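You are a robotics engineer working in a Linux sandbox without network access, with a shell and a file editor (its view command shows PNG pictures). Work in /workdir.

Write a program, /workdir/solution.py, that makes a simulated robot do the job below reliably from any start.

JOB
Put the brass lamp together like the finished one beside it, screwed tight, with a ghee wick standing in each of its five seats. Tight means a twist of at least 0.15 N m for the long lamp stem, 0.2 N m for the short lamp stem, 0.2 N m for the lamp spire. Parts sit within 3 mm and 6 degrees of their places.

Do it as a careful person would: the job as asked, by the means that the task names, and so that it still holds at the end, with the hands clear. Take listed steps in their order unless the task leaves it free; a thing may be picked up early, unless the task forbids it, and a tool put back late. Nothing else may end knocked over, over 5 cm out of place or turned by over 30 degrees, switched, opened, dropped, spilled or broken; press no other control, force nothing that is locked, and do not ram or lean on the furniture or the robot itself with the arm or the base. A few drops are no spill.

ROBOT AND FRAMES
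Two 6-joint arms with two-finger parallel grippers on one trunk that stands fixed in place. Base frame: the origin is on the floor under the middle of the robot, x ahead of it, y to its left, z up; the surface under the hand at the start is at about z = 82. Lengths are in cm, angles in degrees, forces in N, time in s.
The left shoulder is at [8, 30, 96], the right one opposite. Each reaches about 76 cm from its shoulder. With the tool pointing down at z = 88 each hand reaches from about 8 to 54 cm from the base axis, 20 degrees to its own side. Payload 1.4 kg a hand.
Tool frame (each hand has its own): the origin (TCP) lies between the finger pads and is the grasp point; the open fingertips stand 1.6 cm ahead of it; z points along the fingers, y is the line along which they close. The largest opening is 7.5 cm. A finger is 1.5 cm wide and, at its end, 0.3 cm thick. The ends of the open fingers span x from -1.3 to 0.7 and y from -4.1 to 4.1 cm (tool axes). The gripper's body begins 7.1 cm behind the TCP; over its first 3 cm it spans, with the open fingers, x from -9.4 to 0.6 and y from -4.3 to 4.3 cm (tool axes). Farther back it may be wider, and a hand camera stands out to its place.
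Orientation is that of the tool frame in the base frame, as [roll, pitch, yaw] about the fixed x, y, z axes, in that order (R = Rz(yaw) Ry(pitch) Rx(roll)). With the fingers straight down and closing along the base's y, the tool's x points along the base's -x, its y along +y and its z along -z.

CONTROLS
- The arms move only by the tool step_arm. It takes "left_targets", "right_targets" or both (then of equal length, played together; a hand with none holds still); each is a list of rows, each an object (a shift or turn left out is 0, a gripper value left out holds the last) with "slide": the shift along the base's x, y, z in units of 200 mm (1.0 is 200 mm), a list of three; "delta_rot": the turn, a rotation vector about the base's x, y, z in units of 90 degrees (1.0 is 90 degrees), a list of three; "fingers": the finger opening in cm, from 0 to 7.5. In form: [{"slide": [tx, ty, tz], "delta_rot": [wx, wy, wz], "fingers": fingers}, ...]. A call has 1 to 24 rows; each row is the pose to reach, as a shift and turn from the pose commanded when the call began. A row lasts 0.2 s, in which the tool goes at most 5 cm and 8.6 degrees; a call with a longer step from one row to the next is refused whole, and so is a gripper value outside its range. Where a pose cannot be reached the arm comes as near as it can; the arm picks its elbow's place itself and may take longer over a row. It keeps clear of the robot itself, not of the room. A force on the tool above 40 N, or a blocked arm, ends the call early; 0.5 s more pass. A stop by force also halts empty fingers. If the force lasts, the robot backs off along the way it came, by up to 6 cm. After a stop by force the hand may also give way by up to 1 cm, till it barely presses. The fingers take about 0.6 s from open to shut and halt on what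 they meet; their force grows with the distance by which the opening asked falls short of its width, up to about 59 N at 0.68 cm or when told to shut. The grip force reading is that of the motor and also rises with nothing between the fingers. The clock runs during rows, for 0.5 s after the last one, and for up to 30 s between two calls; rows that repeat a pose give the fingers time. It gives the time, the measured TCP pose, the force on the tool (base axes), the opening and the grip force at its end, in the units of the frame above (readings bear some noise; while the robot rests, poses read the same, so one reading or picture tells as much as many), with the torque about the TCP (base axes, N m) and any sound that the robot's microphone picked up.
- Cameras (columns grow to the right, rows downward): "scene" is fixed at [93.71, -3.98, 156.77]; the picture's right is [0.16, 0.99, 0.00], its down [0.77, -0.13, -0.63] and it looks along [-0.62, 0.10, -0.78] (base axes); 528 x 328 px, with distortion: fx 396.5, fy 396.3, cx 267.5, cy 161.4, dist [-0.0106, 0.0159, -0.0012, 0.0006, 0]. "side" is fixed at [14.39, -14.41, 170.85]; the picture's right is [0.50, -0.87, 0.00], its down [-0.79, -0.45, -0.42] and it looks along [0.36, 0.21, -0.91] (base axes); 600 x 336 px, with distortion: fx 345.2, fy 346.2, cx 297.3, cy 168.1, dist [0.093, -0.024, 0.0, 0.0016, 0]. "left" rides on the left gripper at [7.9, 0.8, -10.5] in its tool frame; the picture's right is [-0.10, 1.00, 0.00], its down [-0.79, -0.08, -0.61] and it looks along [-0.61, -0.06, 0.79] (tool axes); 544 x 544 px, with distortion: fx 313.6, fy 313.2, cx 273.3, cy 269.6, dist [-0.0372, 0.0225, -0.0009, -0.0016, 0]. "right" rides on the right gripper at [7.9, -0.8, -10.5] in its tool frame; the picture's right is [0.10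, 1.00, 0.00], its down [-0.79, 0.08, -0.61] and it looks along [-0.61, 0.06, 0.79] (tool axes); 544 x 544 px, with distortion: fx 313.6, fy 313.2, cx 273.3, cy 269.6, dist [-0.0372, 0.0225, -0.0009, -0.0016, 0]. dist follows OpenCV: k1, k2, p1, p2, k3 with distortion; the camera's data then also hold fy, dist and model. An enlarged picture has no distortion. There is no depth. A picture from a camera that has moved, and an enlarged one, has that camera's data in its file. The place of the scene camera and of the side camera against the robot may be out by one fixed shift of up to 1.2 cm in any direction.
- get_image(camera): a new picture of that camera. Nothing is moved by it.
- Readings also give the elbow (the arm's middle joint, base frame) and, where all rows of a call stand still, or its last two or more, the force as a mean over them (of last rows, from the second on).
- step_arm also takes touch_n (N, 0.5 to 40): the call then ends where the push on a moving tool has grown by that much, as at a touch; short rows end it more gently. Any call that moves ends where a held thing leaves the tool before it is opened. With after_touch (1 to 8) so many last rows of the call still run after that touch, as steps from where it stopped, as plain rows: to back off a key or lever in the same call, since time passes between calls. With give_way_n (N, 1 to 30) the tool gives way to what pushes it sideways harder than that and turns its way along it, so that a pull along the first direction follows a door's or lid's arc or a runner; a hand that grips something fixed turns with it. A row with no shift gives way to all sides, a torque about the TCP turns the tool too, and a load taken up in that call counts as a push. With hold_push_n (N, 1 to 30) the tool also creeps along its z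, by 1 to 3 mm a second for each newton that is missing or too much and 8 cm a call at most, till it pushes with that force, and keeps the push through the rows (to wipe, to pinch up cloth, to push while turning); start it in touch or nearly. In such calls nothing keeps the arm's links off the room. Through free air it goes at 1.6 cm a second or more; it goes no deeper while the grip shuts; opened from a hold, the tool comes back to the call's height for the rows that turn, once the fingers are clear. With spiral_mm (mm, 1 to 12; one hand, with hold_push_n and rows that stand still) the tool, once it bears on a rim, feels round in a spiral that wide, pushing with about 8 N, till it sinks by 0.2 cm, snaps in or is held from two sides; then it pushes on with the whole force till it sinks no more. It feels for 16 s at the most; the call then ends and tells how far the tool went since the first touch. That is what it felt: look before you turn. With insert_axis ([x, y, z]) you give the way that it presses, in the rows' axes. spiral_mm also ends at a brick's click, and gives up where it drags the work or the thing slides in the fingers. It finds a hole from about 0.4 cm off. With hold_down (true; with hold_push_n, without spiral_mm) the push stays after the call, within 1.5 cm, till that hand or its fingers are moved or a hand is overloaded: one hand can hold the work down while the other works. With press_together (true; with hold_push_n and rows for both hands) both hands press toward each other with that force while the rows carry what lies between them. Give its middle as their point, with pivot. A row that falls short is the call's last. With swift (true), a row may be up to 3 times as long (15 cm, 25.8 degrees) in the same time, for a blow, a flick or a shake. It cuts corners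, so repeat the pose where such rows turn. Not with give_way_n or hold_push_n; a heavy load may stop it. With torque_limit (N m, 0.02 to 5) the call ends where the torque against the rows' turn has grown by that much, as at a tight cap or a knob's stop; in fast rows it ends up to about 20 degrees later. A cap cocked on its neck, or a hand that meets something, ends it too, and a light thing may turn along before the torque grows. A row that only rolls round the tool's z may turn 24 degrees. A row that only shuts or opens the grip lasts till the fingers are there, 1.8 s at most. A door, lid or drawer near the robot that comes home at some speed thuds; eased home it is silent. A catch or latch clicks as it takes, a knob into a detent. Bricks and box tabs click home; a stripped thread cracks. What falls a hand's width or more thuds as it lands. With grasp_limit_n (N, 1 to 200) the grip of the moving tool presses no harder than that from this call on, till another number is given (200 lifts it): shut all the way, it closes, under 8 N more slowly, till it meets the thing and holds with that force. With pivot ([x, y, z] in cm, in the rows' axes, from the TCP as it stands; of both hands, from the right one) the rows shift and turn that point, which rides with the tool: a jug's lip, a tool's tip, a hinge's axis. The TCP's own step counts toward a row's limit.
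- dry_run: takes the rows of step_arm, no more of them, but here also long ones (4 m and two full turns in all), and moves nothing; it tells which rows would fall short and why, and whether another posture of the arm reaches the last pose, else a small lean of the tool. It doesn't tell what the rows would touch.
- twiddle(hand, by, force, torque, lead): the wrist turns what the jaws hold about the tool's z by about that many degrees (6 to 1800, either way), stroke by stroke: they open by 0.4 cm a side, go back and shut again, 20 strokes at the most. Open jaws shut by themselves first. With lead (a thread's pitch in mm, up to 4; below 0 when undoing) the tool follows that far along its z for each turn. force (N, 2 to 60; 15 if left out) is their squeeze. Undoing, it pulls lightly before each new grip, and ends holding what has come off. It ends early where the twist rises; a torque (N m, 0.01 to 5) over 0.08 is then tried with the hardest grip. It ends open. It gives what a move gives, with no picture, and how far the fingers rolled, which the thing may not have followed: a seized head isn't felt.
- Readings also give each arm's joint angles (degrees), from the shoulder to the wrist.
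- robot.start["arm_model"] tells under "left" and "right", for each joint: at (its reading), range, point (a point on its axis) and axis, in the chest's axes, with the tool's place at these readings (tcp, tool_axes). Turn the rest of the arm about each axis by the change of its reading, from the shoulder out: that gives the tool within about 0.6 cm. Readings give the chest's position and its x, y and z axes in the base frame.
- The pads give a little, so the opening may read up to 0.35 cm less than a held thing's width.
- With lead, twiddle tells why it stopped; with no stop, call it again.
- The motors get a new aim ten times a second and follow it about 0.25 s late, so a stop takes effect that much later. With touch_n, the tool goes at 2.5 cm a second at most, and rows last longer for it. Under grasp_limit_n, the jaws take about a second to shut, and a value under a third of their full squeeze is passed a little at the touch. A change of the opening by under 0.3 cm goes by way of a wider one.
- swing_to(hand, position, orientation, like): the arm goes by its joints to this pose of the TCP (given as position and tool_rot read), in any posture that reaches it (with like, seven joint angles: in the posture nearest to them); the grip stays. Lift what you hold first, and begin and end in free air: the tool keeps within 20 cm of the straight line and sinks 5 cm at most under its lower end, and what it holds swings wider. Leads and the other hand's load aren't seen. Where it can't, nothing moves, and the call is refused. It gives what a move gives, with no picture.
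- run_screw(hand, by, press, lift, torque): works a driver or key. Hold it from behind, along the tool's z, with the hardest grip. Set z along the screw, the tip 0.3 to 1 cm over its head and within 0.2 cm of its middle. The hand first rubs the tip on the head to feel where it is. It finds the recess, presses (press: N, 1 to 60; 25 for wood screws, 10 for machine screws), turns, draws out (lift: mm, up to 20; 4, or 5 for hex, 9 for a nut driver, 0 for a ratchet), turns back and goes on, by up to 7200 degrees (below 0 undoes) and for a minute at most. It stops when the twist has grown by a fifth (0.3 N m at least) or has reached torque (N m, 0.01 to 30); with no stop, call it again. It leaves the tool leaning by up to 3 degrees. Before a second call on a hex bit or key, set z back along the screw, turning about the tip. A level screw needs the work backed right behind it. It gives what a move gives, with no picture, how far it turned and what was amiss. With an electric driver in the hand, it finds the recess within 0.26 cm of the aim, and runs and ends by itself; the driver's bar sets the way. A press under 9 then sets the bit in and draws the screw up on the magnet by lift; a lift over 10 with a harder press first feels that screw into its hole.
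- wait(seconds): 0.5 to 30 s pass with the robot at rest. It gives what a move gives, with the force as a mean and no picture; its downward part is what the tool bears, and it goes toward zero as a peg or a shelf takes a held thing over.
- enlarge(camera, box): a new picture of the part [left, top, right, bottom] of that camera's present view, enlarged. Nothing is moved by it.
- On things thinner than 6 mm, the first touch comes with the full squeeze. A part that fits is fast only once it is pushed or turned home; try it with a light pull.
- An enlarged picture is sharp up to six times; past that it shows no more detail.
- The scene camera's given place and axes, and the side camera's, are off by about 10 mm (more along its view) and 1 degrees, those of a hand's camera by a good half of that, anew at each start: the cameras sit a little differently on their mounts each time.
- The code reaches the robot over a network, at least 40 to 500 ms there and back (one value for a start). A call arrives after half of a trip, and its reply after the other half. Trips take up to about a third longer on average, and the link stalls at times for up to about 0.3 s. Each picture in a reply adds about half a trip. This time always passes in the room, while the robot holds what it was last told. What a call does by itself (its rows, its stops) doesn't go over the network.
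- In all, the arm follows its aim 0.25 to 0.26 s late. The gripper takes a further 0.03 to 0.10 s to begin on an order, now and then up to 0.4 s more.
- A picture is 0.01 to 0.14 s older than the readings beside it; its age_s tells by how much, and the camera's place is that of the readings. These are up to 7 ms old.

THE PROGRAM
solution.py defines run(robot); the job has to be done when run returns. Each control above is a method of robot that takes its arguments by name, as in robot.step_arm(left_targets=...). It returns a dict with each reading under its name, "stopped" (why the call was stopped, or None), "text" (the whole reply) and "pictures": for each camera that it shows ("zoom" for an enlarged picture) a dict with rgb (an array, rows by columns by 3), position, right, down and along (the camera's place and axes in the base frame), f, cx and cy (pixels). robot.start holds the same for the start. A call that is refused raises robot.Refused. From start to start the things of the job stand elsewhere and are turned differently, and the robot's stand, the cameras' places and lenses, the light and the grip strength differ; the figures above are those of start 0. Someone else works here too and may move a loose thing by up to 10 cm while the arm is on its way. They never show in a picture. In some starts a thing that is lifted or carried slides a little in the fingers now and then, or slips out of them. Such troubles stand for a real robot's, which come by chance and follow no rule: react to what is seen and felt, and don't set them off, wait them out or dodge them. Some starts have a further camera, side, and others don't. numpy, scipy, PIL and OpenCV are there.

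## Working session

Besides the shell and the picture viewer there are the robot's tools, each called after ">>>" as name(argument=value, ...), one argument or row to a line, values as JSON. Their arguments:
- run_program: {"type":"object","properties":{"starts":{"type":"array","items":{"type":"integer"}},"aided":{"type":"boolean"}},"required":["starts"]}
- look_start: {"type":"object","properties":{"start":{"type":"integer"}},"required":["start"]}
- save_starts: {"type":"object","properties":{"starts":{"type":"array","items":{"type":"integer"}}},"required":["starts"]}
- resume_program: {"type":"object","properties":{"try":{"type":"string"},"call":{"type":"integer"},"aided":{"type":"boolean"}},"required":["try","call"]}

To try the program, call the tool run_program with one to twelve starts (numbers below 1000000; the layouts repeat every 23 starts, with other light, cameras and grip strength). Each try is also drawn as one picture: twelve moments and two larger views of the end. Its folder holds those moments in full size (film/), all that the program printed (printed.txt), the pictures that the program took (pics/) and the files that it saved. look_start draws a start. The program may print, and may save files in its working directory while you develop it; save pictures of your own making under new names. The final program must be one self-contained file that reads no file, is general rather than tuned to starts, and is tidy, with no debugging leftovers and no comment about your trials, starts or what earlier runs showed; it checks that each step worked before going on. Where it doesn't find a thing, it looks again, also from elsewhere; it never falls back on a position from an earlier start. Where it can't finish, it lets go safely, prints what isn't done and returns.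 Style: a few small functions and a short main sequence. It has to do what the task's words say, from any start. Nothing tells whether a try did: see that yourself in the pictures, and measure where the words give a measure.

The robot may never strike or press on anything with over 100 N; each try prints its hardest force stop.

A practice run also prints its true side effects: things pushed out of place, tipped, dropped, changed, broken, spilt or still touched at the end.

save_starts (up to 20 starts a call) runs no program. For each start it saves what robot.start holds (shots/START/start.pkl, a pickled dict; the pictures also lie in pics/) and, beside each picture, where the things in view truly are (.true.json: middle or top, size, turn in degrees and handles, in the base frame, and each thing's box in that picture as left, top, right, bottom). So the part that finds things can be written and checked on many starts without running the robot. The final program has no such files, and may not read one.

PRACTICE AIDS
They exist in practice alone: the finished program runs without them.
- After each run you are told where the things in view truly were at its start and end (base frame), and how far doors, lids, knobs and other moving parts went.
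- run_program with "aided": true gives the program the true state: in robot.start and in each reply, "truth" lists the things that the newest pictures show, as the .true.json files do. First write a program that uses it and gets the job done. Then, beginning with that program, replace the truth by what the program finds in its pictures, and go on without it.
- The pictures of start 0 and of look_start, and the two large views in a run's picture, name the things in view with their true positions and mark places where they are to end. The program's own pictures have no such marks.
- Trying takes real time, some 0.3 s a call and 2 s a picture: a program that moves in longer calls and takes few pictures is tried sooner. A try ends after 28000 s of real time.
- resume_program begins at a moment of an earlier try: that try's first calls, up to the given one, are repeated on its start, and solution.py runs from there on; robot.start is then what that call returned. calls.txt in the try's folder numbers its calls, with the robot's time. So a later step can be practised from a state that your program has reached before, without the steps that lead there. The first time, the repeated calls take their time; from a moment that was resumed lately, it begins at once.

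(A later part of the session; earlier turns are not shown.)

```bash
cd /workdir/dev; cat src/i_main.py src/d_arm.py
```

```text
# ---------------------------------------------------------------- the job

def free_hand(scene, arm):
    """Sets down what the hand still holds, opens it and draws it back; its load then counts as lost."""
    load = arm.load
    if holds_load(arm):
        height = load.bottom - scene.ground(load.place)
        arm.glide(moved(arm.T, -min(height, 3) * UP), pace=0.2)
    if load or Room(scene, arm).gaps(arm.q)[0] < 2.5:
        let_go(arm)
        arm.glide(stand_off(arm.T, 2), pace=0.4)
    park(scene, arm)
    scene.things = scene.without(load)


def attempt(scene, action, *arguments):
    """Tells whether the action went through."""
    try:
        action(scene, *arguments)
    except (Trouble, scene.robot.Refused) as trouble:
        print("Trouble:", trouble)
        return False
    return True


def assemble(scene, shift):
    survey(scene, shift)
    if scene.lost:
        raise Trouble(f"the {scene.lost[0]} was not found")
    while scene.to_do:
        if scene.to_do[0][0] == "wick":
            set_wick(scene)
        else:
            mount(scene, *scene.to_do[0])


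def run(robot):
    scene = Scene(robot)
    for shift in (0, 3, -3, 6, -6) * 4:
        attempt(scene, assemble, shift)
        for arm in scene.arms:
            if arm.has_moved and not attempt(scene, free_hand, arm):
                attempt(scene, free_hand, arm)
        if not scene.to_do:
            return print("The lamp is put together and its wicks are set.")
    print("Not done:", ", ".join(kind for kind, _ in scene.to_do))


# ---------------------------------------------------------------- the arms

JOINT_LOW, JOINT_HIGH = np.array([-140, -88, 28, -88, -88, -118]), np.array([140, 118, 172, 88, 88, 118])
JOINT_PLACES = [(0, 0, 0), (2, 0, 0), (0, 0, 26.4), (-6, 0, 24.5), (0, 0, 7.4), (0, 0, 0)]
JOINT_AXES = np.array([(0, 0, 1), (0, 1, 0), (0, 1, 0), (0, 1, 0), (-1, 0, 0), (0, 0, 1)])
STIFFNESS = np.radians([80, 80, 80, 11, 11, 11])  # N m a degree
FRICTION_LAG = np.array([0.2, 0.08, 0.6, 0.4, 0.5, 0.35])  # degrees, without load
MOST_TRIM = np.array([0.6, 0.8, 0.8, 2, 1.5, 1])
MOST_LEAD = 8.5  # degrees; a joint that falls much shorter of its aim counts as blocked
WRIST_TO_TOOL = np.array([4.4, 0, 16.63])
SHUT, WIDE_OPEN = 0.22, 7.5
FINGER_OUTLINE = np.array([(-4.6, 0, -4.1), (-2.1, 0, -0.3), (-0.6, 0, 1.5), (0.52, 0, 1.53), (0.57, 0.27, 1.54),
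                           (0.58, 0.75, -1.18), (0.57, 1.42, -2.78), (0.67, 2.22, -4.96), (0.66, 2.51, -6.44)])
# Cross-sections of a finger: z, least x, thickness.
FINGER_SECTIONS = [(1.6, -0.6, 0.3), (-1.2, -2.7, 0.8), (-5.0, -5.4, 2.25), (-7.1, -9.4, 2.6)]
FINGERS = {side: [(Block([(x, side * y, z) for z, back, thick in pair for x in (back, 0.65) for y in (0, thick)]),
                   ORIGIN) for pair in itertools.pairwise(FINGER_SECTIONS)] for side in (1, -1)}
PALM = [(box((-10, 1.3), (-4.8, 4.8), (-10.3, -7.1)), ORIGIN), (box((-7.4, -1.4), (-3, 3), (-20, -10)), ORIGIN)]
# Points on the trunk's beam and round the arm's own base, from the left shoulder.
BODY = np.vstack([[(x, y, -9.7) for x in (0, 3.5, 7, 10.3) for y in range(-72, 13)],
                  *(ring(5.6, z, np.arange(0, 6.2, 0.25)) for z in range(-9, 4))])
LINKS = {1: box((-4, 4), (-4.5, 4.5), (0, 30)), 2: box((-9.5, 0), (-4, 4), (0, 28)),
         3: box((-10, 3.5), (-4.5, 4.5), (-3, 11))}


def link_poses(q):
    """The poses of the six links and of the tool, from the shoulder."""
    steps = [pose(place, axes) for place, axes in zip(JOINT_PLACES, turn(JOINT_AXES * q[:, None]))]
    return list(itertools.accumulate([*steps, pose(WRIST_TO_TOOL)], np.matmul))


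def solve_joints(T):
    """Joint angles for a tool pose given from the shoulder; out of reach, the elbow comes out straight."""
    wrist, z = outer(T, -WRIST_TO_TOOL), T[:3, 2]
    out = unit(wrist * [1, 1, 0])
    side = np.array([-out[1], out[0], 0])
    hand = np.arctan2(z[2], z @ out)
    r, h = wrist @ out - 2 - 7.4 * np.cos(hand), wrist[2] - 7.4 * np.sin(hand)
    upper = np.arctan2(h, r) + np.arccos(min(1, (r * r + h * h + 60.71) / (52.8 * np.hypot(r, h))))
    fore = np.arctan2(h - 26.4 * np.sin(upper), r - 26.4 * np.cos(upper)) - np.arctan2(6, 24.5)
    return np.degrees([np.arctan2(out[1], out[0]), np.pi / 2 - upper, upper - fore, fore - hand,
                       np.arcsin(z @ side), np.arctan2(T[:3, 0] @ side, T[:3, 1] @ side)])


def leeway(q):
    """Degrees to the nearest end of a joint's range; those of a nearly straight elbow count half."""
    return min(((q - JOINT_LOW) / (1, 1, 2, 1, 1, 1)).min(), (JOINT_HIGH - q).min())


def tool_axes(heading, lean):
    """Fingers that point down, leaning by lean toward heading, and close level."""
    return turn(heading * UP) @ turn([0, 180 - lean, 0])


class Arm:
    """One arm, with what the pictures have told of how far its readings are off."""

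    def __init__(self, robot, name):
        self.robot, self.name, self.side = robot, name, 1 if name == "left" else -1
        self.shoulder, self.zeros, self.tip = pose((6, 30 * self.side, 96)), np.zeros(6), np.eye(4)
        self.load, self.hold, self.has_moved = None, None, False
        self.note(robot.start)
        self.aim, self.miss, self.trim, self.lift = self.q, 0, 0, 0
        self.mount = Camera(inverse(self.T) @ given_pose(robot.start["pictures"][name]))
        lens = [(x, y, z) for x in (-1.4, 1.4) for y in (-1.4, 1.4) for z in (-2.6, 0.2)]
        stalk = [(x, 0.6 * self.side + y, z + dz) for x, z in ((-2, -13), (8, -12))
                 for y in (-.9, .9) for dz in (-1, 1)]
        self.housing = [(Block(outer(self.mount.T, lens)), ORIGIN), (Block(stalk), ORIGIN)]

    def note(self, reply):
        axes = Rotation.from_euler("xyz", reply[self.name + "_tool_rot"], degrees=True).as_matrix()
        self.q = solve_joints(pose(np.subtract(reply[self.name + "_position"], (6, 30 * self.side, 96)), axes))
        self.width, self.squeeze, self.moment = (reply[self.name + key]
                                                 for key in ("_width", "_grasp_force", "_moment"))
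        if self.load:
            self.load.T = self.T @ self.hold

    @property
    def T(self):
        return self.pose_at(self.q)

    @property
    def trail(self):
        """The shift and the turn from the pose that is aimed at to the one that is read."""
        return difference(link_poses(self.q)[-1], link_poses(self.aim)[-1])

    def pose_at(self, q):
        return self.shoulder @ link_poses(q + self.zeros)[-1] @ self.tip

    def joints_for(self, T):
        return solve_joints(inverse(self.shoulder) @ T @ inverse(self.tip)) - self.zeros

    def heading_to(self, point):
        return bearing(point - self.shoulder[:3, 3])

    def links(self, q=None, width=None):
        """The two fingers, the palm, the camera and the arm's links."""
        poses = [self.shoulder @ T for T in link_poses((self.q if q is None else q) + self.zeros)]
        tool, half = poses[-1] @ self.tip, (self.width if width is None else width) / 2
        return ([Thing("finger", tool @ pose((0, side * half, 0)), FINGERS[side]) for side in FINGERS]
                + [Thing("palm", tool, PALM), Thing("camera", tool, self.housing)]
                + [Thing("link", poses[i], [(LINKS[i], ORIGIN)]) for i in LINKS])

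    def calibrate(self, joints, views):
        """Fits the joints' zeros and the shoulder's pose to the hand's views taken at these joint angles."""
        sights = [(q, view.camera.T @ inverse(self.mount.T)) for q, view in zip(joints, views)]
        prior = np.array([0.7, 0.7, 0.7, 4, 4, 4, 2.5, 2.5, 1, 0.6, 0.6, 1.2])

        def misfit(x):
            self.zeros, self.shoulder = x[:6], pose(x[6:9] + (6, 30 * self.side, 96), turn(x[9:]))
            errors = [np.concatenate(difference(T, self.pose_at(q))) / spread(0.1, 0.2, spin=0.2) for q, T in sights]
            return np.concatenate([x / prior, *errors])

        return abs(misfit(least_squares(misfit, np.zeros(12), loss="soft_l1", f_scale=2).x)).max()

    def sag(self, q):
        """By how much the soft joints must be led for the hand to push upward with self.lift newtons."""
        *links, tool = link_poses(q)
        levers = [np.cross(T[:3, :3] @ axis, (tool - T)[:3, 3])[2] for T, axis in zip(links, JOINT_AXES)]
        lead = self.lift * np.array(levers) / 100 / STIFFNESS
        return lead / max(1, abs(lead).max() / MOST_LEAD)

    def lag(self, q):
        """By how much each joint trails its aim through friction, which grows with its load."""
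        return FRICTION_LAG + 0.11 * abs(self.sag(q)) + 0.016 * norm(link_poses(q)[-1][:2, 3]) * np.eye(6)[1]

    def send(self, aims, width=None, **options):
        """Sets the fingers, then plays joint aims, one a row."""
        aims, self.has_moved = aims if width is None else [self.aim, *aims], True
        for first in range(0, len(aims), 24):
            rows = []
            for aim in aims[first:first + 24]:
                shift, by = difference(link_poses(aim)[-1], link_poses(self.aim)[-1])
                rows.append({"slide": (shift / 20).round(6).tolist(), "delta_rot": (by / 90).round(6).tolist()})
            if width is not None:
                rows[0]["fingers"] = float(np.clip(width, 0, WIDE_OPEN))
            reply = self.robot.step_arm(**{self.name + "_targets": rows}, **options)
            self.aim = aim
            self.note(reply)
            if reply["stopped"] or "out of reach" in reply["text"]:
                self.aim, self.miss, self.trim = self.q, 0, 0
                raise Trouble(f"the {self.name} arm did not get there: {reply['stopped'] or 'out of reach'}")

    def follow(self, path, pace=1.0, rest=0, lead=1.0, ease_off=False, **options):
        """Goes through joint angles, aiming ahead of friction and load; with ease_off, at last of the load alone."""
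        aims, reached, sense = [self.aim], self.q, np.zeros(6)
        for q in path:
            turns = abs(q - reached) > 0.1
            sense, reached = np.where(turns, np.sign(q - reached), sense), np.where(turns, q, reached)
            aim = np.clip(reached + self.sag(q) + self.trim + lead * sense * self.lag(q), JOINT_LOW - 1, JOINT_HIGH + 1)
            steps = itertools.pairwise(link_poses(between)[-1] for between in np.linspace(aims[-1], aim, 13))
            rate = max(max(norm(shift) / 4, norm(by) / 8) for shift, by in itertools.starmap(difference, steps))
            aims += list(np.linspace(aims[-1], aim, 2 + int(12 * rate / pace))[1:])
        self.send(aims[1:] + aims[-1:] * rest + [aims[-1] - lead * sense * self.lag(reached)] * ease_off, **options)
        self.miss = reached - self.q

    def glide(self, T, **options):
        """Goes straight toward a pose, as far as the joints allow."""
        start, (shift, by) = self.T, difference(T, self.T)
        shares = np.linspace(0, 1, 2 + int(max(norm(shift) / 2, norm(by) / 7.4)))[1:]
        path = [self.joints_for(moved(start, s * shift, s * by)) for s in shares]
        self.follow([q for q in path if leeway(q) > -1], **options)

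    def settle(self, T, within=0.15, point=ORIGIN):
        """Corrects the free hand's pose till this point of the tool is within so much of where T has it."""
        for attempt in range(12):
            if (norm((outer(T, point) - outer(self.T, point)) / within) < 1 + attempt / 10
                    and norm(difference(T, self.T)[1]) < 1.3):
                break
            self.trim = np.clip(self.trim + self.miss / (2 + attempt / 2), -MOST_TRIM, MOST_TRIM)
            self.glide(T, pace=0.5, lead=0.62)

    def relax(self):
        """Aims at where the arm is, so that it neither pushes nor lifts."""
        self.lift = self.trim = 0
        self.follow([self.q])

    def rise(self, height):
        self.glide(moved(self.T, height * UP), pace=0.3, rest=2, ease_off=True)

    def dip(self, depth):
        """Lowers the hand from the shoulder alone, so that no other joint can swerve it."""
        self.follow([self.q + np.degrees(depth / norm(link_poses(self.q)[-1][:2, 3])) * np.eye(6)[1]], pace=0.12)
```

```bash
cd /workdir/dev; cat src/g_plan.py
```

```text
# ---------------------------------------------------------------- choosing grips and places

# A way to hold a thing: how freely (not at all below 0), the tool's heading and lean, and its lean against the thing.
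Way = collections.namedtuple("Way", "ease heading lean slant", defaults=[0] * 4)
Move = collections.namedtuple("Move", "ease arm thing take goal leave", defaults=[0, None, None, Way(), None, Way()])
EASY, STROKE_STEP, MOST_SKEW = 1.6, 7.5, 16


def grip_pose(thing, heading, lean):
    """The hand's pose to grip a thing; on one that leans or lies the fingers close nearly square to its axis."""
    point, depth = thing.at(thing.grip.height), thing.grip.depth
    if thing.lies:
        point[2], depth = max(point[2], thing.bottom + 1.2), 0.95
    if thing.leans:
        skew = (heading - bearing(thing.axis) + 90) % 180 - 90
        heading += np.clip(skew, -MOST_SKEW, MOST_SKEW) - skew
    return pose(point, tool_axes(heading, lean)) @ pose(-depth * UP)


def stand_off(T, share=1.0):
    return moved(T, share * (2.5 * UP - 3.5 * T[:3, 2]))


def approach(T):
    return [stand_off(T), stand_off(T, 2.2)]


def opening(thing):
    return min(WIDE_OPEN, thing.grip.width + thing.grip.play)


def ease(room, poses, width, floor=0):
    """How freely the arm takes all these poses, by the joints' leeway and the gaps; not exact below floor."""
    joints = [room.arm.joints_for(T) for T in poses]
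    least = supple = min(EASY, *(leeway(q) / 8 for q in joints))
    for q in joints:
        if least > floor:
            gap, fingertips = room.gaps(q, width)
            least = min(least, supple * max(gap - 0.4, (gap - 0.1) / 10) / EASY if fingertips > 0.1 else -1)
    return least


def ways_to_hold(scene, arm, thing, leans=None, rise=2, *left_out):
    """The best way at each of these leans to grip the thing and lift it by rise."""
    room, ways = Room(scene, arm, thing, *left_out), []
    leans = range(-48 if thing.lies else 24, 60, 4) if leans is None else leans
    if thing.leans:
        choices = [(bearing(side * thing.axis) + np.array([0, -MOST_SKEW, MOST_SKEW]), side * thing.tilt)
                   for side in (1, -1)]
    else:
        choices = [(arm.heading_to(thing.place) + np.array(sorted(range(-126, 127, 9), key=abs)), 0)]
    for lean, (headings, tilt) in itertools.product(leans, choices):
        best = Way()
        for heading in headings:
            cost = (0.04 if thing.leans else 0.003) * abs(heading - headings[0]) + 0.004 * abs(abs(lean) - 36)
            if EASY - cost > best.ease:
                T = grip_pose(thing, heading, lean)
                value = ease(room, [T, moved(T, rise * UP), *approach(T)], opening(thing), best.ease)
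                best = max(best, Way(value * (1 - cost / EASY), heading, lean, lean + tilt))
        ways += [best] * bool(best.ease > 0)
    return ways


def freest(moves):
    return max([Move(), *moves], key=lambda move: move.ease)


def best_move(scene, arm, thing, takes, goal, rise=2, tip=0):
    """The freest way from one of these grips to the goal, where the thing may be left tipped by tip degrees."""
    leans = [lean for lean in range(-52, 60, 4) if goal.lies or any(abs(lean - take.slant) <= tip for take in takes)]
    leaves = ways_to_hold(scene, arm, Thing(goal.kind, goal.T, held_by=thing.grip), leans, rise, thing)
    return freest(Move(2 / (1 / take.ease + 1 / leave.ease) * (1 - tipped / 50), arm, thing, take, goal, leave)
                  for leave in leaves for take in takes if (tipped := abs(take.slant - leave.slant)) <= tip)


def elbow_room(scene, thing, spots, *left_out):
    """The gap that the thing would have to the others at each spot; below 0 where it can't stand."""
    skin = inner(thing.T, thing.skin())
    radius, base = (norm(points[:, :2]).max() for points in (skin, skin[skin[:, 2] < 0.1]))
    others = np.vstack([other.skin()[:, :2] for other in scene.without(thing, *left_out)])
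    brink = abs(scene.board_distance(spots)) - base - 0.7
    return np.where(brink > 0, cKDTree(others).query(spots[:, :2])[0] - radius, brink)


def free_spots(scene, thing, arms, reach):
    """Some spots with room for the thing, if possible within this reach of these arms."""
    spots = grid(scene.board.place[:2], (26, 44), 1.0)
    spots[:, 2] = scene.ground(spots)
    spots = spots[scene.zone.distance(spots) < -2]
    far = np.max([norm((spots - arm.shoulder[:3, 3])[:, :2]) for arm in arms], 0)
    gaps = elbow_room(scene, thing, spots)
    scores = np.minimum(gaps, 6) - 0.4 * np.maximum(far - reach, 0) - 0.03 * norm(spots - thing.place)
    spots, scores = spots[gaps > 1], scores[gaps > 1]
    return spots[peaks(scores, spots, 8, 4)]


def standing_moves(scene, thing):
    """Moves that stand the thing on a free spot."""
    tip = thing.leans * (30 if thing.kind == "wick" else 10)
    return [move for arm in scene.arms if (takes := ways_to_hold(scene, arm, thing))
            for spot in free_spots(scene, thing, (arm, scene.left), 50)
            if (move := best_move(scene, arm, thing, takes, at_rest(thing, np.eye(3), spot), tip=tip)).ease]


def laying_move(scene, thing):
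    """A move that lays a lying thing so that it can be stood up next."""
    best = Move()
    for arm, swing in itertools.product(scene.arms, (120, -120, 85, -85, 0)):
        takes, axes = ways_to_hold(scene, arm, thing), turn(swing * UP) @ turn([0, thing.tilt, 0])
        goals = [at_rest(thing, turn(arm.heading_to(spot) * UP) @ axes, spot)
                 for spot in free_spots(scene, thing, [arm], 42)]
        move = freest(best_move(scene, arm, thing, takes, goal, tip=42) for goal in goals[:5] if takes)
        if move.ease > best.ease:
            after = freest(standing_moves(scene.changed([thing], move.goal), move.goal))
            best = freest([best, move._replace(ease=min(move.ease, after.ease + move.ease / 50))])
    return best


def handiness(scene, arm, thing, leans, *left_out):
    """How freely the arm could take the thing once the lamp stands complete."""
    future = scene.changed(left_out, Thing("finished lamp", scene.lamp.T))
    return max((way.ease for way in ways_to_hold(future, arm, thing, leans)), default=0)


def best_move_aside(scene, thing, helps=lambda goal: True):
    def worth(move):
        after = handiness(scene, scene.left, move.goal, (40, 48), thing)
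        return (2 / (1 / move.ease + 1 / (after + 0.3 * thing.leans))
                if (after or thing.leans) and helps(move.goal) else 0)

    best = freest(move._replace(ease=worth(move)) for move in standing_moves(scene, thing))
    return freest([best, laying_move(scene, thing)]) if thing.lies and best.ease < 0.25 else best


def next_move(scene, thing, goal, rise):
    """The left arm's move that brings the thing to its goal, or else a move that prepares for that."""
    move = best_move(scene, scene.left, thing, ways_to_hold(scene, scene.left, thing) * (not thing.leans), goal, rise)
    if move.take.ease < 0.45 * EASY and move.take.ease < 0.45 * (aside := best_move_aside(scene, thing)).ease:
        move = aside
    if move.take.ease < 0.1 and (clearing := clearing_move(scene, thing)).take.ease > move.take.ease:
        move = clearing
    return move


def clearing_move(scene, thing):
    """A move that takes away one of the loose things that keep the hands from this one."""
    def is_free(*new):
        return any(way.ease > 0.2 for arm in scene.arms for way in ways_to_hold(scene.changed(gone, *new), arm, thing))

    gone, others = [], [other for other in scene.loose if other is not thing and not thing.is_over_brass([other])]
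    for other in sorted(others, key=lambda other: norm(other.skin() - thing.at(thing.grip.height)).min())[:4]:
        gone.append(other)
        if is_free():
            return best_move_aside(scene, other, is_free)
    return Move()


def rolling_path(scene, thing):
    """The arm and the poses with which shut fingertips roll a lying thing nearer and into the open."""
    middle, radius = thing.at(thing.grip.height), thing.grip.width / 2
    others, best = cKDTree(np.vstack([other.skin() for other in scene.without(thing)])), (0, None, None)

    def worth(shift):
        far = min(norm((middle + shift - arm.shoulder[:3, 3])[:2]) for arm in scene.arms)
        outside = scene.zone.distance((middle + shift)[None])[0]
        return others.query(thing.skin() + shift)[0].clip(0, 6).mean() - max(far, 55) - max(outside, -2)

    for arm, angle in itertools.product(scene.arms, (90, -90, 50, -50, 130, -130)):
        room, along = Room(scene, arm, thing), ring(1, 0, np.radians(bearing(thing.axis) + angle))
        gain = (worth(5 * along) - worth(ORIGIN) + 0.5) * np.sin(np.radians(angle)) ** 2
        starts = [(middle - (radius + 1.4) * along, gain), (middle + radius * (0.6 * UP - 0.7 * along), gain / 3)]
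        for (start, value), swing, lean, spin in itertools.product(starts, range(-60, 61, 20), range(30, 61, 5),
                                                                   (0, 90, -90)):
            if (value := value * np.cos(np.radians(lean + abs(spin) / 9))) > best[0]:
                T = (pose(start, tool_axes(arm.heading_to(start) + swing, lean) @ turn(spin * UP))
                     @ pose(-FINGER_OUTLINE[3]))
                poses = [moved(T, ahead * along + rise * UP)
                         for ahead, rise in ((0, 4), (0, 0), (4, 0), (8, 0), (7, 4))]
                best = max(best, (value * np.tanh(2 * ease(room, poses, SHUT)), arm, poses), key=lambda path: path[0])
    if not best[1]:
        raise Trouble(f"the {thing.kind} lies out of reach")
    return best[1:]


def widest_sweep(scene, part):
    """The lean and the headings of the longest stroke that turns a part on the lamp, and the heading to come in by."""
    room, straight = Room(scene, scene.left, part, scene.lamp), scene.left.heading_to(part.place)
    best = 0, [], 0
    for lean in (40, 32, 48, 56, 64):
        poses = {heading: grip_pose(part, heading, lean) for heading in straight - np.arange(-8, 9) * STROKE_STEP}
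        for is_free, run_of in itertools.groupby(
                poses, key=lambda heading: ease(room, [poses[heading]], opening(part)) > 1):
            sweep = list(run_of)
            if is_free and len(sweep) > len(best[1]) + 1:
                if entries := [heading for heading in sweep
                               if ease(room, approach(poses[heading]), opening(part)) > 0.6]:
                    best = lean, sweep, around(entries, straight, 0)[0]
    if len(best[1]) < 5:
        raise Trouble(f"there is no room to turn the {part.kind}")
    return best


def sweep_poses(scene, part, lean, headings, shift=ORIGIN):
    """The poses of a stroke that also shifts the lamp, through those headings that are free where it now stands."""
    room, poses = Room(scene, scene.left, part, scene.lamp), [grip_pose(part, heading, lean) for heading in headings]
    poses = [T for T in poses if ease(room, [T], opening(part)) > 0.3]
    if len(poses) < 2:
        raise Trouble(f"there is no room to turn the {part.kind}")
    shifted = list(map(moved, poses, np.linspace(0, shift, len(poses))))
    return shifted if ease(room, shifted, opening(part)) > 0.2 else poses


def around(headings, middle, angle):
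    """The part of a sweep, this angle wide, that lies nearest to the middle."""
    return sorted(sorted(headings, key=lambda heading: abs(heading - middle))[:2 + int(angle / STROKE_STEP - 0.5)],
                  reverse=True)


def handiest_wick(scene):
    """A wick that is on the lamp already, or else the one that is easiest to take."""
    def worth(wick):
        arms = scene.arms if wick.lies or not ways_to_hold(scene, scene.left, wick, (32, 40)) else [scene.left]
        ways = [way for arm in arms
                for way in ways_to_hold(scene, arm, wick, (-40, -16, 8, 32) if wick.lies else (32, 40))]
        return wick.is_raised, max(ways, default=[0])[0] / len(arms)

    return max(scene.any("wick"), key=worth)


def seat_angles(scene, turned=0):
    """The empty seats' angles round the lamp, from its side toward the left shoulder, after a clockwise turn."""
    near = scene.left.heading_to(scene.lamp.place) + turned - bearing(scene.lamp.T[:, 0])
    return np.array([(bearing(place) - near) % 360 - 180 for _, place in scene.to_do])


def homeward(scene):
    """A small shift that undoes the lamp's creeping and keeps it clear of the finished lamp and within easy reach."""
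    most = 32 / np.ptp(scene.lamp.skin()[:, 2]).clip(12)
    spots = scene.lamp.place + np.vstack([ORIGIN, *(ring(r, 0, np.arange(0, 6.2, 0.4)) for r in (most / 2, most))])
    gaps = elbow_room(scene, Thing("foot", scene.lamp.T), spots, scene.lamp)
    apart, far = norm(spots - scene.any("finished lamp")[0].place), norm((spots - scene.left.shoulder[:3, 3])[:, :2])
    scores = 3 * np.minimum(gaps, 3) + 2 * np.minimum(apart, 21) - np.maximum(far, 50) - 0.8 * norm(spots - scene.home)
    return spots[scores.argmax()] - scene.lamp.place
```

```bash
cd /workdir/dev; cat src/e_scene.py; cat build.sh dbg.py dbg2.py exp7.py lg.sh
```

```text
# ---------------------------------------------------------------- the scene: looking and moving in it

class Scene:
    def __init__(self, robot):
        self.robot, self.things, self.board = robot, [], Thing("board", pose())
        self.left, self.right = self.arms = Arm(robot, "left"), Arm(robot, "right")
        self.lenses = robot.start["pictures"]
        self.camera = Camera(given_pose(self.lenses["scene"]))
        self.done, self.zone, self.home = [], None, None

    @property
    def to_do(self):
        return [step for step in STEPS if step not in self.done]

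    @property
    def lost(self):
        """The kinds of which things are missing."""
        needed = collections.Counter(["finished lamp", "lamp"] + [kind for kind, _ in self.to_do])
        return list(needed - collections.Counter(thing.kind for thing in self.things))

    @property
    def loose(self):
        return [thing for thing in self.things if thing.kind in SHAPES]

    @property
    def lamp(self):
        return self.any("lamp")[0]

    def any(self, kind):
        if not self.all(kind):
            raise Trouble(f"the {kind} was not found")
        return self.all(kind)

    def book(self, step, is_done):
        self.done = [other for other in self.done if other != step] + [step] * bool(is_done)
        self.lamp.pieces = lamp_pieces(self.done)

    def other(self, arm):
        return self.right if arm is self.left else self.left

    def all(self, kind):
        return [thing for thing in self.things if thing.kind == kind]

    def without(self, *things):
        return [thing for thing in self.things if thing not in things]

    def changed(self, gone, *new):
        """The scene as it would be without some things and with others."""
        future = copy.copy(self)
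        future.things = [*self.without(*gone), *new]
        return future

    def board_distance(self, points):
        """How far outside the board's edge the points lie; negative over the board."""
        return (abs(inner(self.board.T, points)[..., :2]) - BOARD_HALF).max(-1)

    def ground(self, points, margin=0.0):
        return COUNTER + BOARD_THICKNESS * (self.board_distance(points) < margin)

    def links(self, camera=None):
        return [link for arm in self.arms for link in arm.links() if (arm.name, link.kind) != (camera, "camera")]

    def hand_view(self, arm):
        picture, arm.tip = self.robot.get_image(camera=arm.name)["pictures"][arm.name], np.eye(4)
        return View(picture, Camera(arm.T @ arm.mount.T), self.links(arm.name))

    def enlarged(self, name, frame):
        return self.robot.enlarge(camera=name, box=[round(edge) for edge in frame])["pictures"]["zoom"]

    def mosaic(self):
        """The scene camera's whole view, pieced together from nine enlargements."""
        lens = self.lenses["scene"]
        size = np.array(lens["rgb"].shape[1::-1])
        whole = {key: 3 * lens[key] + (key != "f") for key in ("f", "cx", "cy")}
        whole["rgb"] = cv2.resize(lens["rgb"], None, fx=3, fy=3)
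        for corner in itertools.product((0, 0.325, 0.65), repeat=2):
            tile = self.enlarged("scene", np.r_[size * corner, size * corner + size * 0.35])
            scale = whole["f"] / tile["f"]
            shift = [whole[key] - scale * tile[key] for key in ("cx", "cy")]
            cv2.warpAffine(tile["rgb"], np.c_[scale * np.eye(2), shift], (3 * size).tolist(), whole["rgb"],
                           borderMode=cv2.BORDER_TRANSPARENT)
        return View(whole, self.camera, self.links())

    def close_ups(self, point, radius, arm):
        """Enlarged views of a point from the scene camera and from this arm's, where they have it in sight."""
        views = []
        for name, T in (("scene", self.camera.T), (arm.name, arm.T @ arm.mount.T)):
            lens, (x, y, depth) = self.lenses[name], inner(T, point)
            size = np.array(lens["rgb"].shape[1::-1])
            pixel = np.array([lens["cx"], lens["cy"]]) + lens["f"] * np.array([x, y]) / max(depth, 1)
            half = size * np.clip(lens["f"] * radius / depth / size[1], 1 / 12, 0.5)
            if (abs(pixel - size / 2) < size / 2).all():
                middle = np.clip(pixel, half, size - half)
                views.append(View(self.enlarged(name, np.r_[middle - half, middle + half]),
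                                  Camera(T), self.links(name)))
        return views


class Room:
    """What an arm must keep clear of: the counter, all things but those worked on, the trunk and the other arm."""

    def __init__(self, scene, arm, *work):
        self.scene, self.arm, other = scene, arm, scene.other(arm)
        links = other.links(other.joints_for(watch_pose(other)) if work else None)
        points = np.vstack([thing.skin() for thing in scene.without(arm.load, *work) + links])
        if work:
            points = points[(norm(points - work[0].place) > 5.5) | (points[:, 2] > work[0].bottom + 0.6)]
        self.points, self.tree = points, cKDTree(points)

    def gaps(self, q, width=None):
        """How far the arm and its load are from everything, but for the fingers from the counter; and that."""
        links, gap = self.arm.links(q, width), 6.0
        body = outer(links[2].T @ inverse(link_poses(q)[-1]), BODY * (1, self.arm.side, 1))
        for link, points in [*itertools.product(links, [self.points]), *itertools.product(links[:4], [body])]:
            near = inner(link.T, points[norm(points - link.place) < (17 if link.kind == "finger" else 33)])
            gap = min(gap, *(solid.distance(near).min(initial=gap) for solid, _ in link.pieces))
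        if self.arm.load:
            load = Thing(self.arm.load.kind, self.arm.pose_at(q) @ self.arm.hold)
            gap = min(gap, self.tree.query(load.skin(), distance_upper_bound=6)[0].min() - 0.3)
        heights = [(skin[:, 2] - self.scene.ground(skin, 0.2)).min() for skin in map(Thing.skin, links[:4])]
        return min(gap, *heights[2:]), min(heights[:2])


def travel(scene, arm, T, width=None):
    """Takes the hand to a pose by the shortest way round the things that is clear."""
    room, ends, arm.trim = Room(scene, arm), (arm.T, T), 0

    def stations(end):
        back = unit((arm.shoulder - end)[:3, 3] * [1, 1, 0])
        shifts = (list(itertools.product((0, 5, 11, 17), (0, 8, 16, 24), (0, -9, 9)))
                  @ np.array([UP, back, np.cross(UP, back)]))
        own, *more = (arm.joints_for(moved(end, shift)) for shift in shifts)
        return [tuple(own)] + [tuple(q) for q in more if leeway(q) > 2 and gap(tuple(q)) > 1.8]

    @functools.cache
    def gap(q):
        return min(room.gaps(np.array(q), width))

    def need(q, berth):
        """The gap to keep; near an end it need not be wider than it is there."""
        near = [berth * norm(difference(arm.pose_at(q), end)[0]) / 8.4 for end in ends]
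        return min(berth, max(gap(first[0]), near[0]), max(gap(last[0]), near[1])) - 0.3

    @functools.cache
    def is_clear(a, b, berth):
        return all(gap(tuple(q)) >= need(q, berth)
                   for q in np.linspace(b, a, 3 + int(abs(np.subtract(a, b)).max() / 2.5)))

    first, last = map(stations, ends)
    ways = [list(dict.fromkeys([first[0], a, b, last[0]])) for a in first for b in last]
    for berth, way in itertools.product((2.1, 0.8), sorted(ways, key=lambda way: norm(np.diff(way, axis=0)).sum())):
        if leeway(np.array(last[0])) > 0 and all(is_clear(a, b, berth) for a, b in itertools.pairwise(way)):
            return arm.follow(np.repeat(way, 2, axis=0)[1:], pace=berth / (3 if arm.load else 2.1), width=width)
    raise Trouble(f"the {arm.name} arm has no clear way")


def reach_pose(arm, direction, distance, height, heading, lean):
    place = arm.shoulder[:3, 3] * [1, 1, 0] + ring(distance, height, np.radians(direction))
    return pose(place, tool_axes(direction + heading, lean))


def watch_pose(arm):
    return reach_pose(arm, -10 * arm.side, 21, 104, -48 * arm.side, 55)


def park(scene, arm):
    """Draws the hand back to where its camera watches the work."""
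    if norm(difference(watch_pose(arm), arm.T)[0]) > 2:
        travel(scene, arm, watch_pose(arm), WIDE_OPEN)
        arm.relax()


def leave_start(scene, arm):
    """Lifts the hand over the parts by the freest way, which may begin with a step from under the finished lamp."""
    room, start = Room(scene, arm), arm.T

    def way(step):
        shifts = [*np.linspace(0, step, 2 + int(norm(step)))[1:], *np.linspace(step, (*step[:2], 9), 6)[1:]]
        return [arm.joints_for(moved(start, shift)) for shift in shifts]

    def risk(step):
        return sum(np.exp(-2 * room.gaps(q)[0]) + 9 * (leeway(q) < 0) for q in way(step)) + 0.005 * norm(step)

    steps = [step for r in (2, 5, 8) for rise in (0.3, 3) for step in ring(r, rise, np.radians(range(0, 360, 30)))]
    arm.follow(way(min([0.3 * UP, *steps], key=risk)), pace=0.5)


def look(scene, arm, free, close_to=None):
    """Corrects the poses of the hand and of the free things, the first above all, by its picture and by close-ups."""
    views = [scene.hand_view(arm)] + ([] if close_to is None else scene.close_ups(close_to, 8, scene.other(arm)))
    marks, eye = scene.without(arm.load) + [scene.board], views[0].camera
    cameras = {view.camera: spread(0.3, 0.1, spin=0.1) for view in views} | {eye: spread(0.22, 0.4, spin=0.4)}
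    expected = {camera: camera.T for camera in cameras}
    for view in views:
        fit([view], marks, view.camera, cameras[view.camera], scene.things)
    if arm.load:
        arm.load.T = eye.T @ inverse(arm.mount.T) @ arm.hold
    for thing in list(free)[:1]:
        fit(views, [thing], thing, free[thing], scene.things)
    refine(views, scene.things + [scene.board], cameras | free, expected=expected)
    arm.tip = inverse(arm.T) @ eye.T @ inverse(arm.mount.T)
    if arm.load:
        arm.hold = inverse(arm.T) @ arm.load.T
        if abs(outer(arm.hold, arm.load.grip.height * UP)[1]) > 0.6:
            raise Trouble(f"the {arm.load.kind} is not between the fingers")
    for thing in list(free)[:1]:
        if match(views, thing, scene.things) < SEEN:
            raise Trouble(f"the {thing.kind} is not where it was expected")
    return views
#!/bin/bash
cd /workdir/dev; cat src/[a-z]_*.py "$@" > /workdir/solution.py; python3 -c "import sys; sys.path.insert(0,'/workdir'); import solution"


# ---- development only
import pickle, time
np.set_printoptions(precision=2, suppress=True, linewidth=220)
NAMES={'lamp foot':'foot','lamp collar':'collar','oil dish':'dish','ghee wick':'wick','long lamp stem':'long stem','short lamp stem':'short stem','lamp spire':'spire','finished brass lamp':'finished lamp','lamp board':'board'}
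def truth_things(truth):
    out=[]
    for t in truth:
        if t['name'] in NAMES and t['tilt']==0:
            k=NAMES[t['name']]; T=pose([*t['centre'][:2],t['foot_top_z'][0]],turn([0,0,t['yaw']]))
            if k in('dish','finished lamp'): T=T@pose([0,.7,0],turn([0,0,-90]))
            if k=='board': T=T@pose([0,0,0],turn([0,0,90]))
            out.append(Thing(k,T))
    return out
def draw(v,things,S=1):
    im=cv2.resize(np.ascontiguousarray(v.rgb[...,::-1]),None,fx=S,fy=S,interpolation=cv2.INTER_CUBIC)
    for t in things:
        P,m,o,rim=v.edges(t,things)
        for (x,y),r in zip((v.project(P)+.5)*S-.5,rim): cv2.circle(im,(int(x*8),int(y*8)),5,(255,0,0) if r else (255,0,255),-1,cv2.LINE_AA,3)
    return im
def mont(ims,cols,f='/workdir/pics/m.png'):
    h=max(i.shape[0] for i in ims); w=max(i.shape[1] for i in ims)
    W=np.zeros((h*((len(ims)+cols-1)//cols),w*cols,3),'u1')
    for k,i in enumerate(ims): W[k//cols*h:k//cols*h+i.shape[0],k%cols*w:k%cols*w+i.shape[1]]=i
    cv2.imwrite(f,W)
class Spy:
    def __init__(s,r): s.r=r; s.start=r.start; s.Refused=r.Refused; s.n=0; s.now=dict(r.start); s.f=None if type(r).__name__=='Replay' else open('rec.pkl','wb'); s.rec('start',{},r.start)
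    def __getattr__(s,name):
        if name.startswith('__'): raise AttributeError(name)
        def f(**k):
            s.n+=1; a=getattr(s.r,name)(**k); s.now.update(a); s.rec(name,k,a)
            if a.get('stopped'): print(f'[{s.n}] STOPPED',a['stopped'])
            extra=[l for l in a.get('text','').split('\n') if not l.startswith(('left','right','time','chest','taken','stops so far','stopped')) and 'f, cx' not in l]
            if extra: print(f'[{s.n}] TEXT',extra)
            return a
        return f
    def rec(s,name,k,a):
        if s.f:
            a=dict(a); a['pictures']={c:{**p,'rgb':cv2.imencode('.png',p['rgb'])[1]} for c,p in (a.get('pictures') or {}).items()}
            pickle.dump((name,k,a),s.f); s.f.flush()
    def __getstate__(s): return {'n':s.n}
    def true(s,kind): return [(t['centre'],t['yaw'],t['tilt'],t['foot_top_z'][0]) for t in s.now.get('truth',[]) if NAMES.get(t['name'])==kind]

def load_rec(f):
    out=[]; f=open(f,'rb')
    while 1:
        try: n,k,a=pickle.load(f)
        except EOFError: return out
        for p in a['pictures'].values(): p['rgb']=cv2.imdecode(p['rgb'],1)
        out.append((n,k,a))
class End(BaseException): pass
class Replay:
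    replay=True
    class Refused(Exception): pass
    def __init__(s,run): s.log=load_rec(f'/workdir/runs/{run}/rec.pkl'); s.start=s.log[0][2]; s.i=0
    def __getattr__(s,name):
        def f(**k):
            while name!='step_arm' and s.i+1<len(s.log) and s.log[s.i+1][0]=='step_arm': s.i+=1
            if name=='step_arm' and s.i+1<len(s.log) and (s.log[s.i+1][0]!=name or set(k)!=set(s.log[s.i+1][1]) or len([*k.values()][0])==1<len([*s.log[s.i+1][1].values()][0])-2): return s.log[max(j for j in range(s.i+1) if s.log[j][0] in('start',name))][2]
            s.i+=1
            if s.i>=len(s.log) or s.log[s.i][0]!=name: raise End(f'diverged at {s.i}')
            return s.log[s.i][2]
        return f
def all_truth(log,upto=10**9):
    d={}
    for n,k,a in log[:upto]:
        for t in a.get('truth') or []:
            if t['name'] in NAMES: d[t['name'],round(t['centre'][0]/2)*(t['name']=='ghee wick'),round(t['centre'][1]/2)*(t['name']=='ghee wick')]=t
    return list(d.values())
def centre(t):
    if t.kind in('dish','finished lamp'): return outer(t.T,[0,0,1.3 if t.kind=='dish' else 13.1])
    return t.at(np.vstack([s.skin+o for s,o in t.pieces])[:,2].max()/2)
def versus(t,truth):
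    c=[u for u in truth if NAMES.get(u['name'])==t.kind]
    if not c: return np.full(3,99.),0
    f=lambda u: np.array(u['centre'])+(turn([0,0,u['yaw']])@[0,.7,0])*(t.kind in('dish','finished lamp'))
    u=min(c,key=lambda u:norm(f(u)-centre(t))); return centre(t)-f(u),t.tilt-u['tilt']

# ---- development tracing
import os, traceback
G_={'ims':[],'spy':None}
def state_of(scene):
    def pcs(t): 
        allp=[s for k in PIECES for s,o in PIECES[k]]
        return [(allp.index(s),o) for s,o in t.pieces]
    th=lambda L:[(t.kind,t.T,pcs(t)) for t in L]
    return dict(things=th(scene.things),home=scene.home,board=scene.board.T,cam=scene.camera.T,lenses=scene.lenses,zone=scene.zone.skin,to_do=scene.to_do,done=scene.done,
        arms=[{k:getattr(a,k) for k in('shoulder','zeros','tip','aim','miss','trim','lift','hold')}|{'mount':a.mount.T,'load':scene.things.index(a.load) if a.load else None,'housing':[s.skin for s,o in a.housing]} for a in scene.arms])
def restore(robot,f):
    d=pickle.load(open(f,'rb')); robot.start={**robot.start,'pictures':d['lenses']}; scene=Scene(robot)
    allp=[s for k in PIECES for s,o in PIECES[k]]; th=lambda L:[Thing(k,T,[(allp[i],o) for i,o in p]) for k,T,p in L]
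    scene.things,scene.home,scene.board.T,scene.zone=th(d['things']),d.get('home'),d['board'],Block(d['zone'])
    scene.camera.T,scene.done=d['cam'],[min(STEPS,key=lambda s:norm(np.subtract(s[1],p))) for k,p in d['done']]
    for a,s in zip(scene.arms,d['arms']):
        a.mount.T=s.pop('mount'); l=s.pop('load'); a.housing=[(Block(k),ORIGIN) for k in s.pop('housing')]; a.__dict__.update(s); a.load=None if l is None else scene.things[l]
    return scene
def P(*a):
    with open('log.txt','a') as f: print(f'[{G_["spy"].n}]',*a,file=f)
def save(scene,tag):
    n=G_['spy'].n; pickle.dump(state_of(scene),open(f'state{n}.pkl','wb')); P('STATE',tag,'t%.0f cpu%.0f real%.0f'%(G_['spy'].now['time'],time.process_time(),time.time()-G_['t0']))
def err(t):
    t=Thing('foot',t.T) if t.kind=='lamp' else t
    e,dt=versus(t,G_['spy'].now.get('truth') or []); return '' if e[0]==99 else f' e{e} dt{dt:.0f}'
_refine=refine
def refine(views,*a,**k):
    G_['views']=views; return _refine(views,*a,**k)
_look=look
def look(scene,arm,free,*a,**k):
    before={t:t.place.copy() for t in free}
    try: return _look(scene,arm,free,*a,**k)
    finally:
        vs=G_['views']; d=difference(arm.tip,np.eye(4))
        P(' look',arm.name[0],'tip %.2f %.1f'%(norm(d[0]),norm(d[1])),*[f'| {t.kind[:5]} m'+'/'.join('%.0f'%(100*match([v],t,scene.things)) for v in vs)+f' d{norm(t.place-before[t]):.2f} {t.place} tilt{t.tilt:.1f}{err(t)}' for t in free],*([f'hold{outer(arm.hold,arm.load.grip.height*UP)} trim{arm.trim+0*arm.q} sag{arm.sag(arm.q)[3]:.1f}'] if arm.load else []))
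        mont([cv2.resize(draw(v,scene.things+[scene.board]),None,fx=544/v.size[1],fy=544/v.size[1]) for v in vs],2 if len(vs)>1 else 1,f'look{G_["spy"].n:04d}.jpg')
def wrap(name,show=lambda *a,**k:'',after=lambda r,*a,**k:None):
    f=globals()[name]
    def g(*a,**k):
        s=show(*a,**k)
        if s is not None: P(name,s)
        r=f(*a,**k); s=after(r,*a,**k)
        if s is not None: P('  ->',name,s)
        return r
    globals()[name]=g
def tr(*kinds): return ' | '.join(f'{k} {G_["spy"].true(k)}' for k in kinds)
wrap('carry_out',lambda sc,m,*a:save(sc,'move') or f'{m.thing.kind} {m.arm.name} take{np.array(m.take)} leave{np.array(m.leave)} to {m.goal.place} tilt{m.goal.tilt:.0f}')
wrap('grip',lambda *a:None,lambda r,arm,t:f'w{arm.width} f{G_["spy"].now[arm.name+"_grasp_force"]} at{inner(arm.T,t.at(t.grip.height))}')
wrap('pick_up',lambda *a:None,lambda r,sc,arm,t,w:f'w{arm.width} short{arm.aim-arm.q-arm.sag(arm.q)} sag{arm.sag(arm.q)} {t.place}{err(t)}')
wrap('put_down'); wrap('fit_on',lambda sc,p,m,w:save(sc,'fit') or f'{p} {m:.2f}')
wrap('stroke',lambda *a:None,lambda r,sc,part,*a:f'{r} '+tr(part.kind,'foot'))
wrap('screw_tight',lambda sc,p:save(sc,'screw') or ''); wrap('turn_lamp'); wrap('free_hand',lambda sc,a:a.name); wrap('find_yaw',lambda sc:f'{bearing(sc.lamp.T[:,0]):.0f}',lambda r,sc:f'{bearing(sc.lamp.T[:,0]):.0f} '+tr('dish')); wrap('mount',lambda sc,k,p:save(sc,'mount') or k); wrap('set_wick',lambda sc:save(sc,'wick') or '')
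wrap('survey',after=lambda _,sc,*a:(vs:=G_['views']) and f'{len(vs)} views lost {sc.lost} done {len(sc.done)} '+' '.join(f'\n     {t.kind[:5]} m{100*match(vs,t,sc.things):.0f} {t.place} tilt{t.tilt:.0f}{err(t)}' for t in sc.things))
def spy(robot,n=0):
    G_['spy']=Spy(robot); G_['spy'].n=n; G_['t0']=time.time(); return G_['spy']
wrap('roll',lambda sc,t:save(sc,'roll') or tr(t.kind),lambda r,sc,t:tr(t.kind))

_run=run; MAXTROUBLE=8
def attempt(scene,action,*a):
    try: action(scene,*a); return True
    except (Trouble,scene.robot.Refused) as t:
        P('TROUBLE',t,[f.name for f in traceback.extract_tb(t.__traceback__) if f.name!='g']); print(G_['spy'].n,'Trouble:',t)
        G_['nt']=G_.get('nt',0)+1
        if G_['nt']>=MAXTROUBLE: raise End()
        return False
def run(robot):
    try: _run(spy(robot))
    except End: pass
    except Exception: P(traceback.format_exc()); print(traceback.format_exc()[-300:])
    P('END t%.0f cpu%.0f real%.0f'%(G_['spy'].now['time'],time.process_time(),time.time()-G_['t0']))
#!/bin/bash
# lg.sh run from to
awk -v a=$2 -v b=$3 'match($0,/^\[[0-9]+\]/){n=substr($0,2,RLENGTH-2)+0} n>=a&&n<=b' /workdir/runs/$1/log.txt | sed -E 's/\| lamp m([0-9\/]+) d[0-9.]+ (\[[^]]*\]) tilt[0-9.]+( e\[[^]]*\])?( dt-?[0-9]+)?/| L m\1 \2\3/; s/look (.) tip [0-9.]+ [0-9.]+ /\1/; s/ trim\[.*//; s/ +/ /g' | cut -c1-${4:-190}
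```

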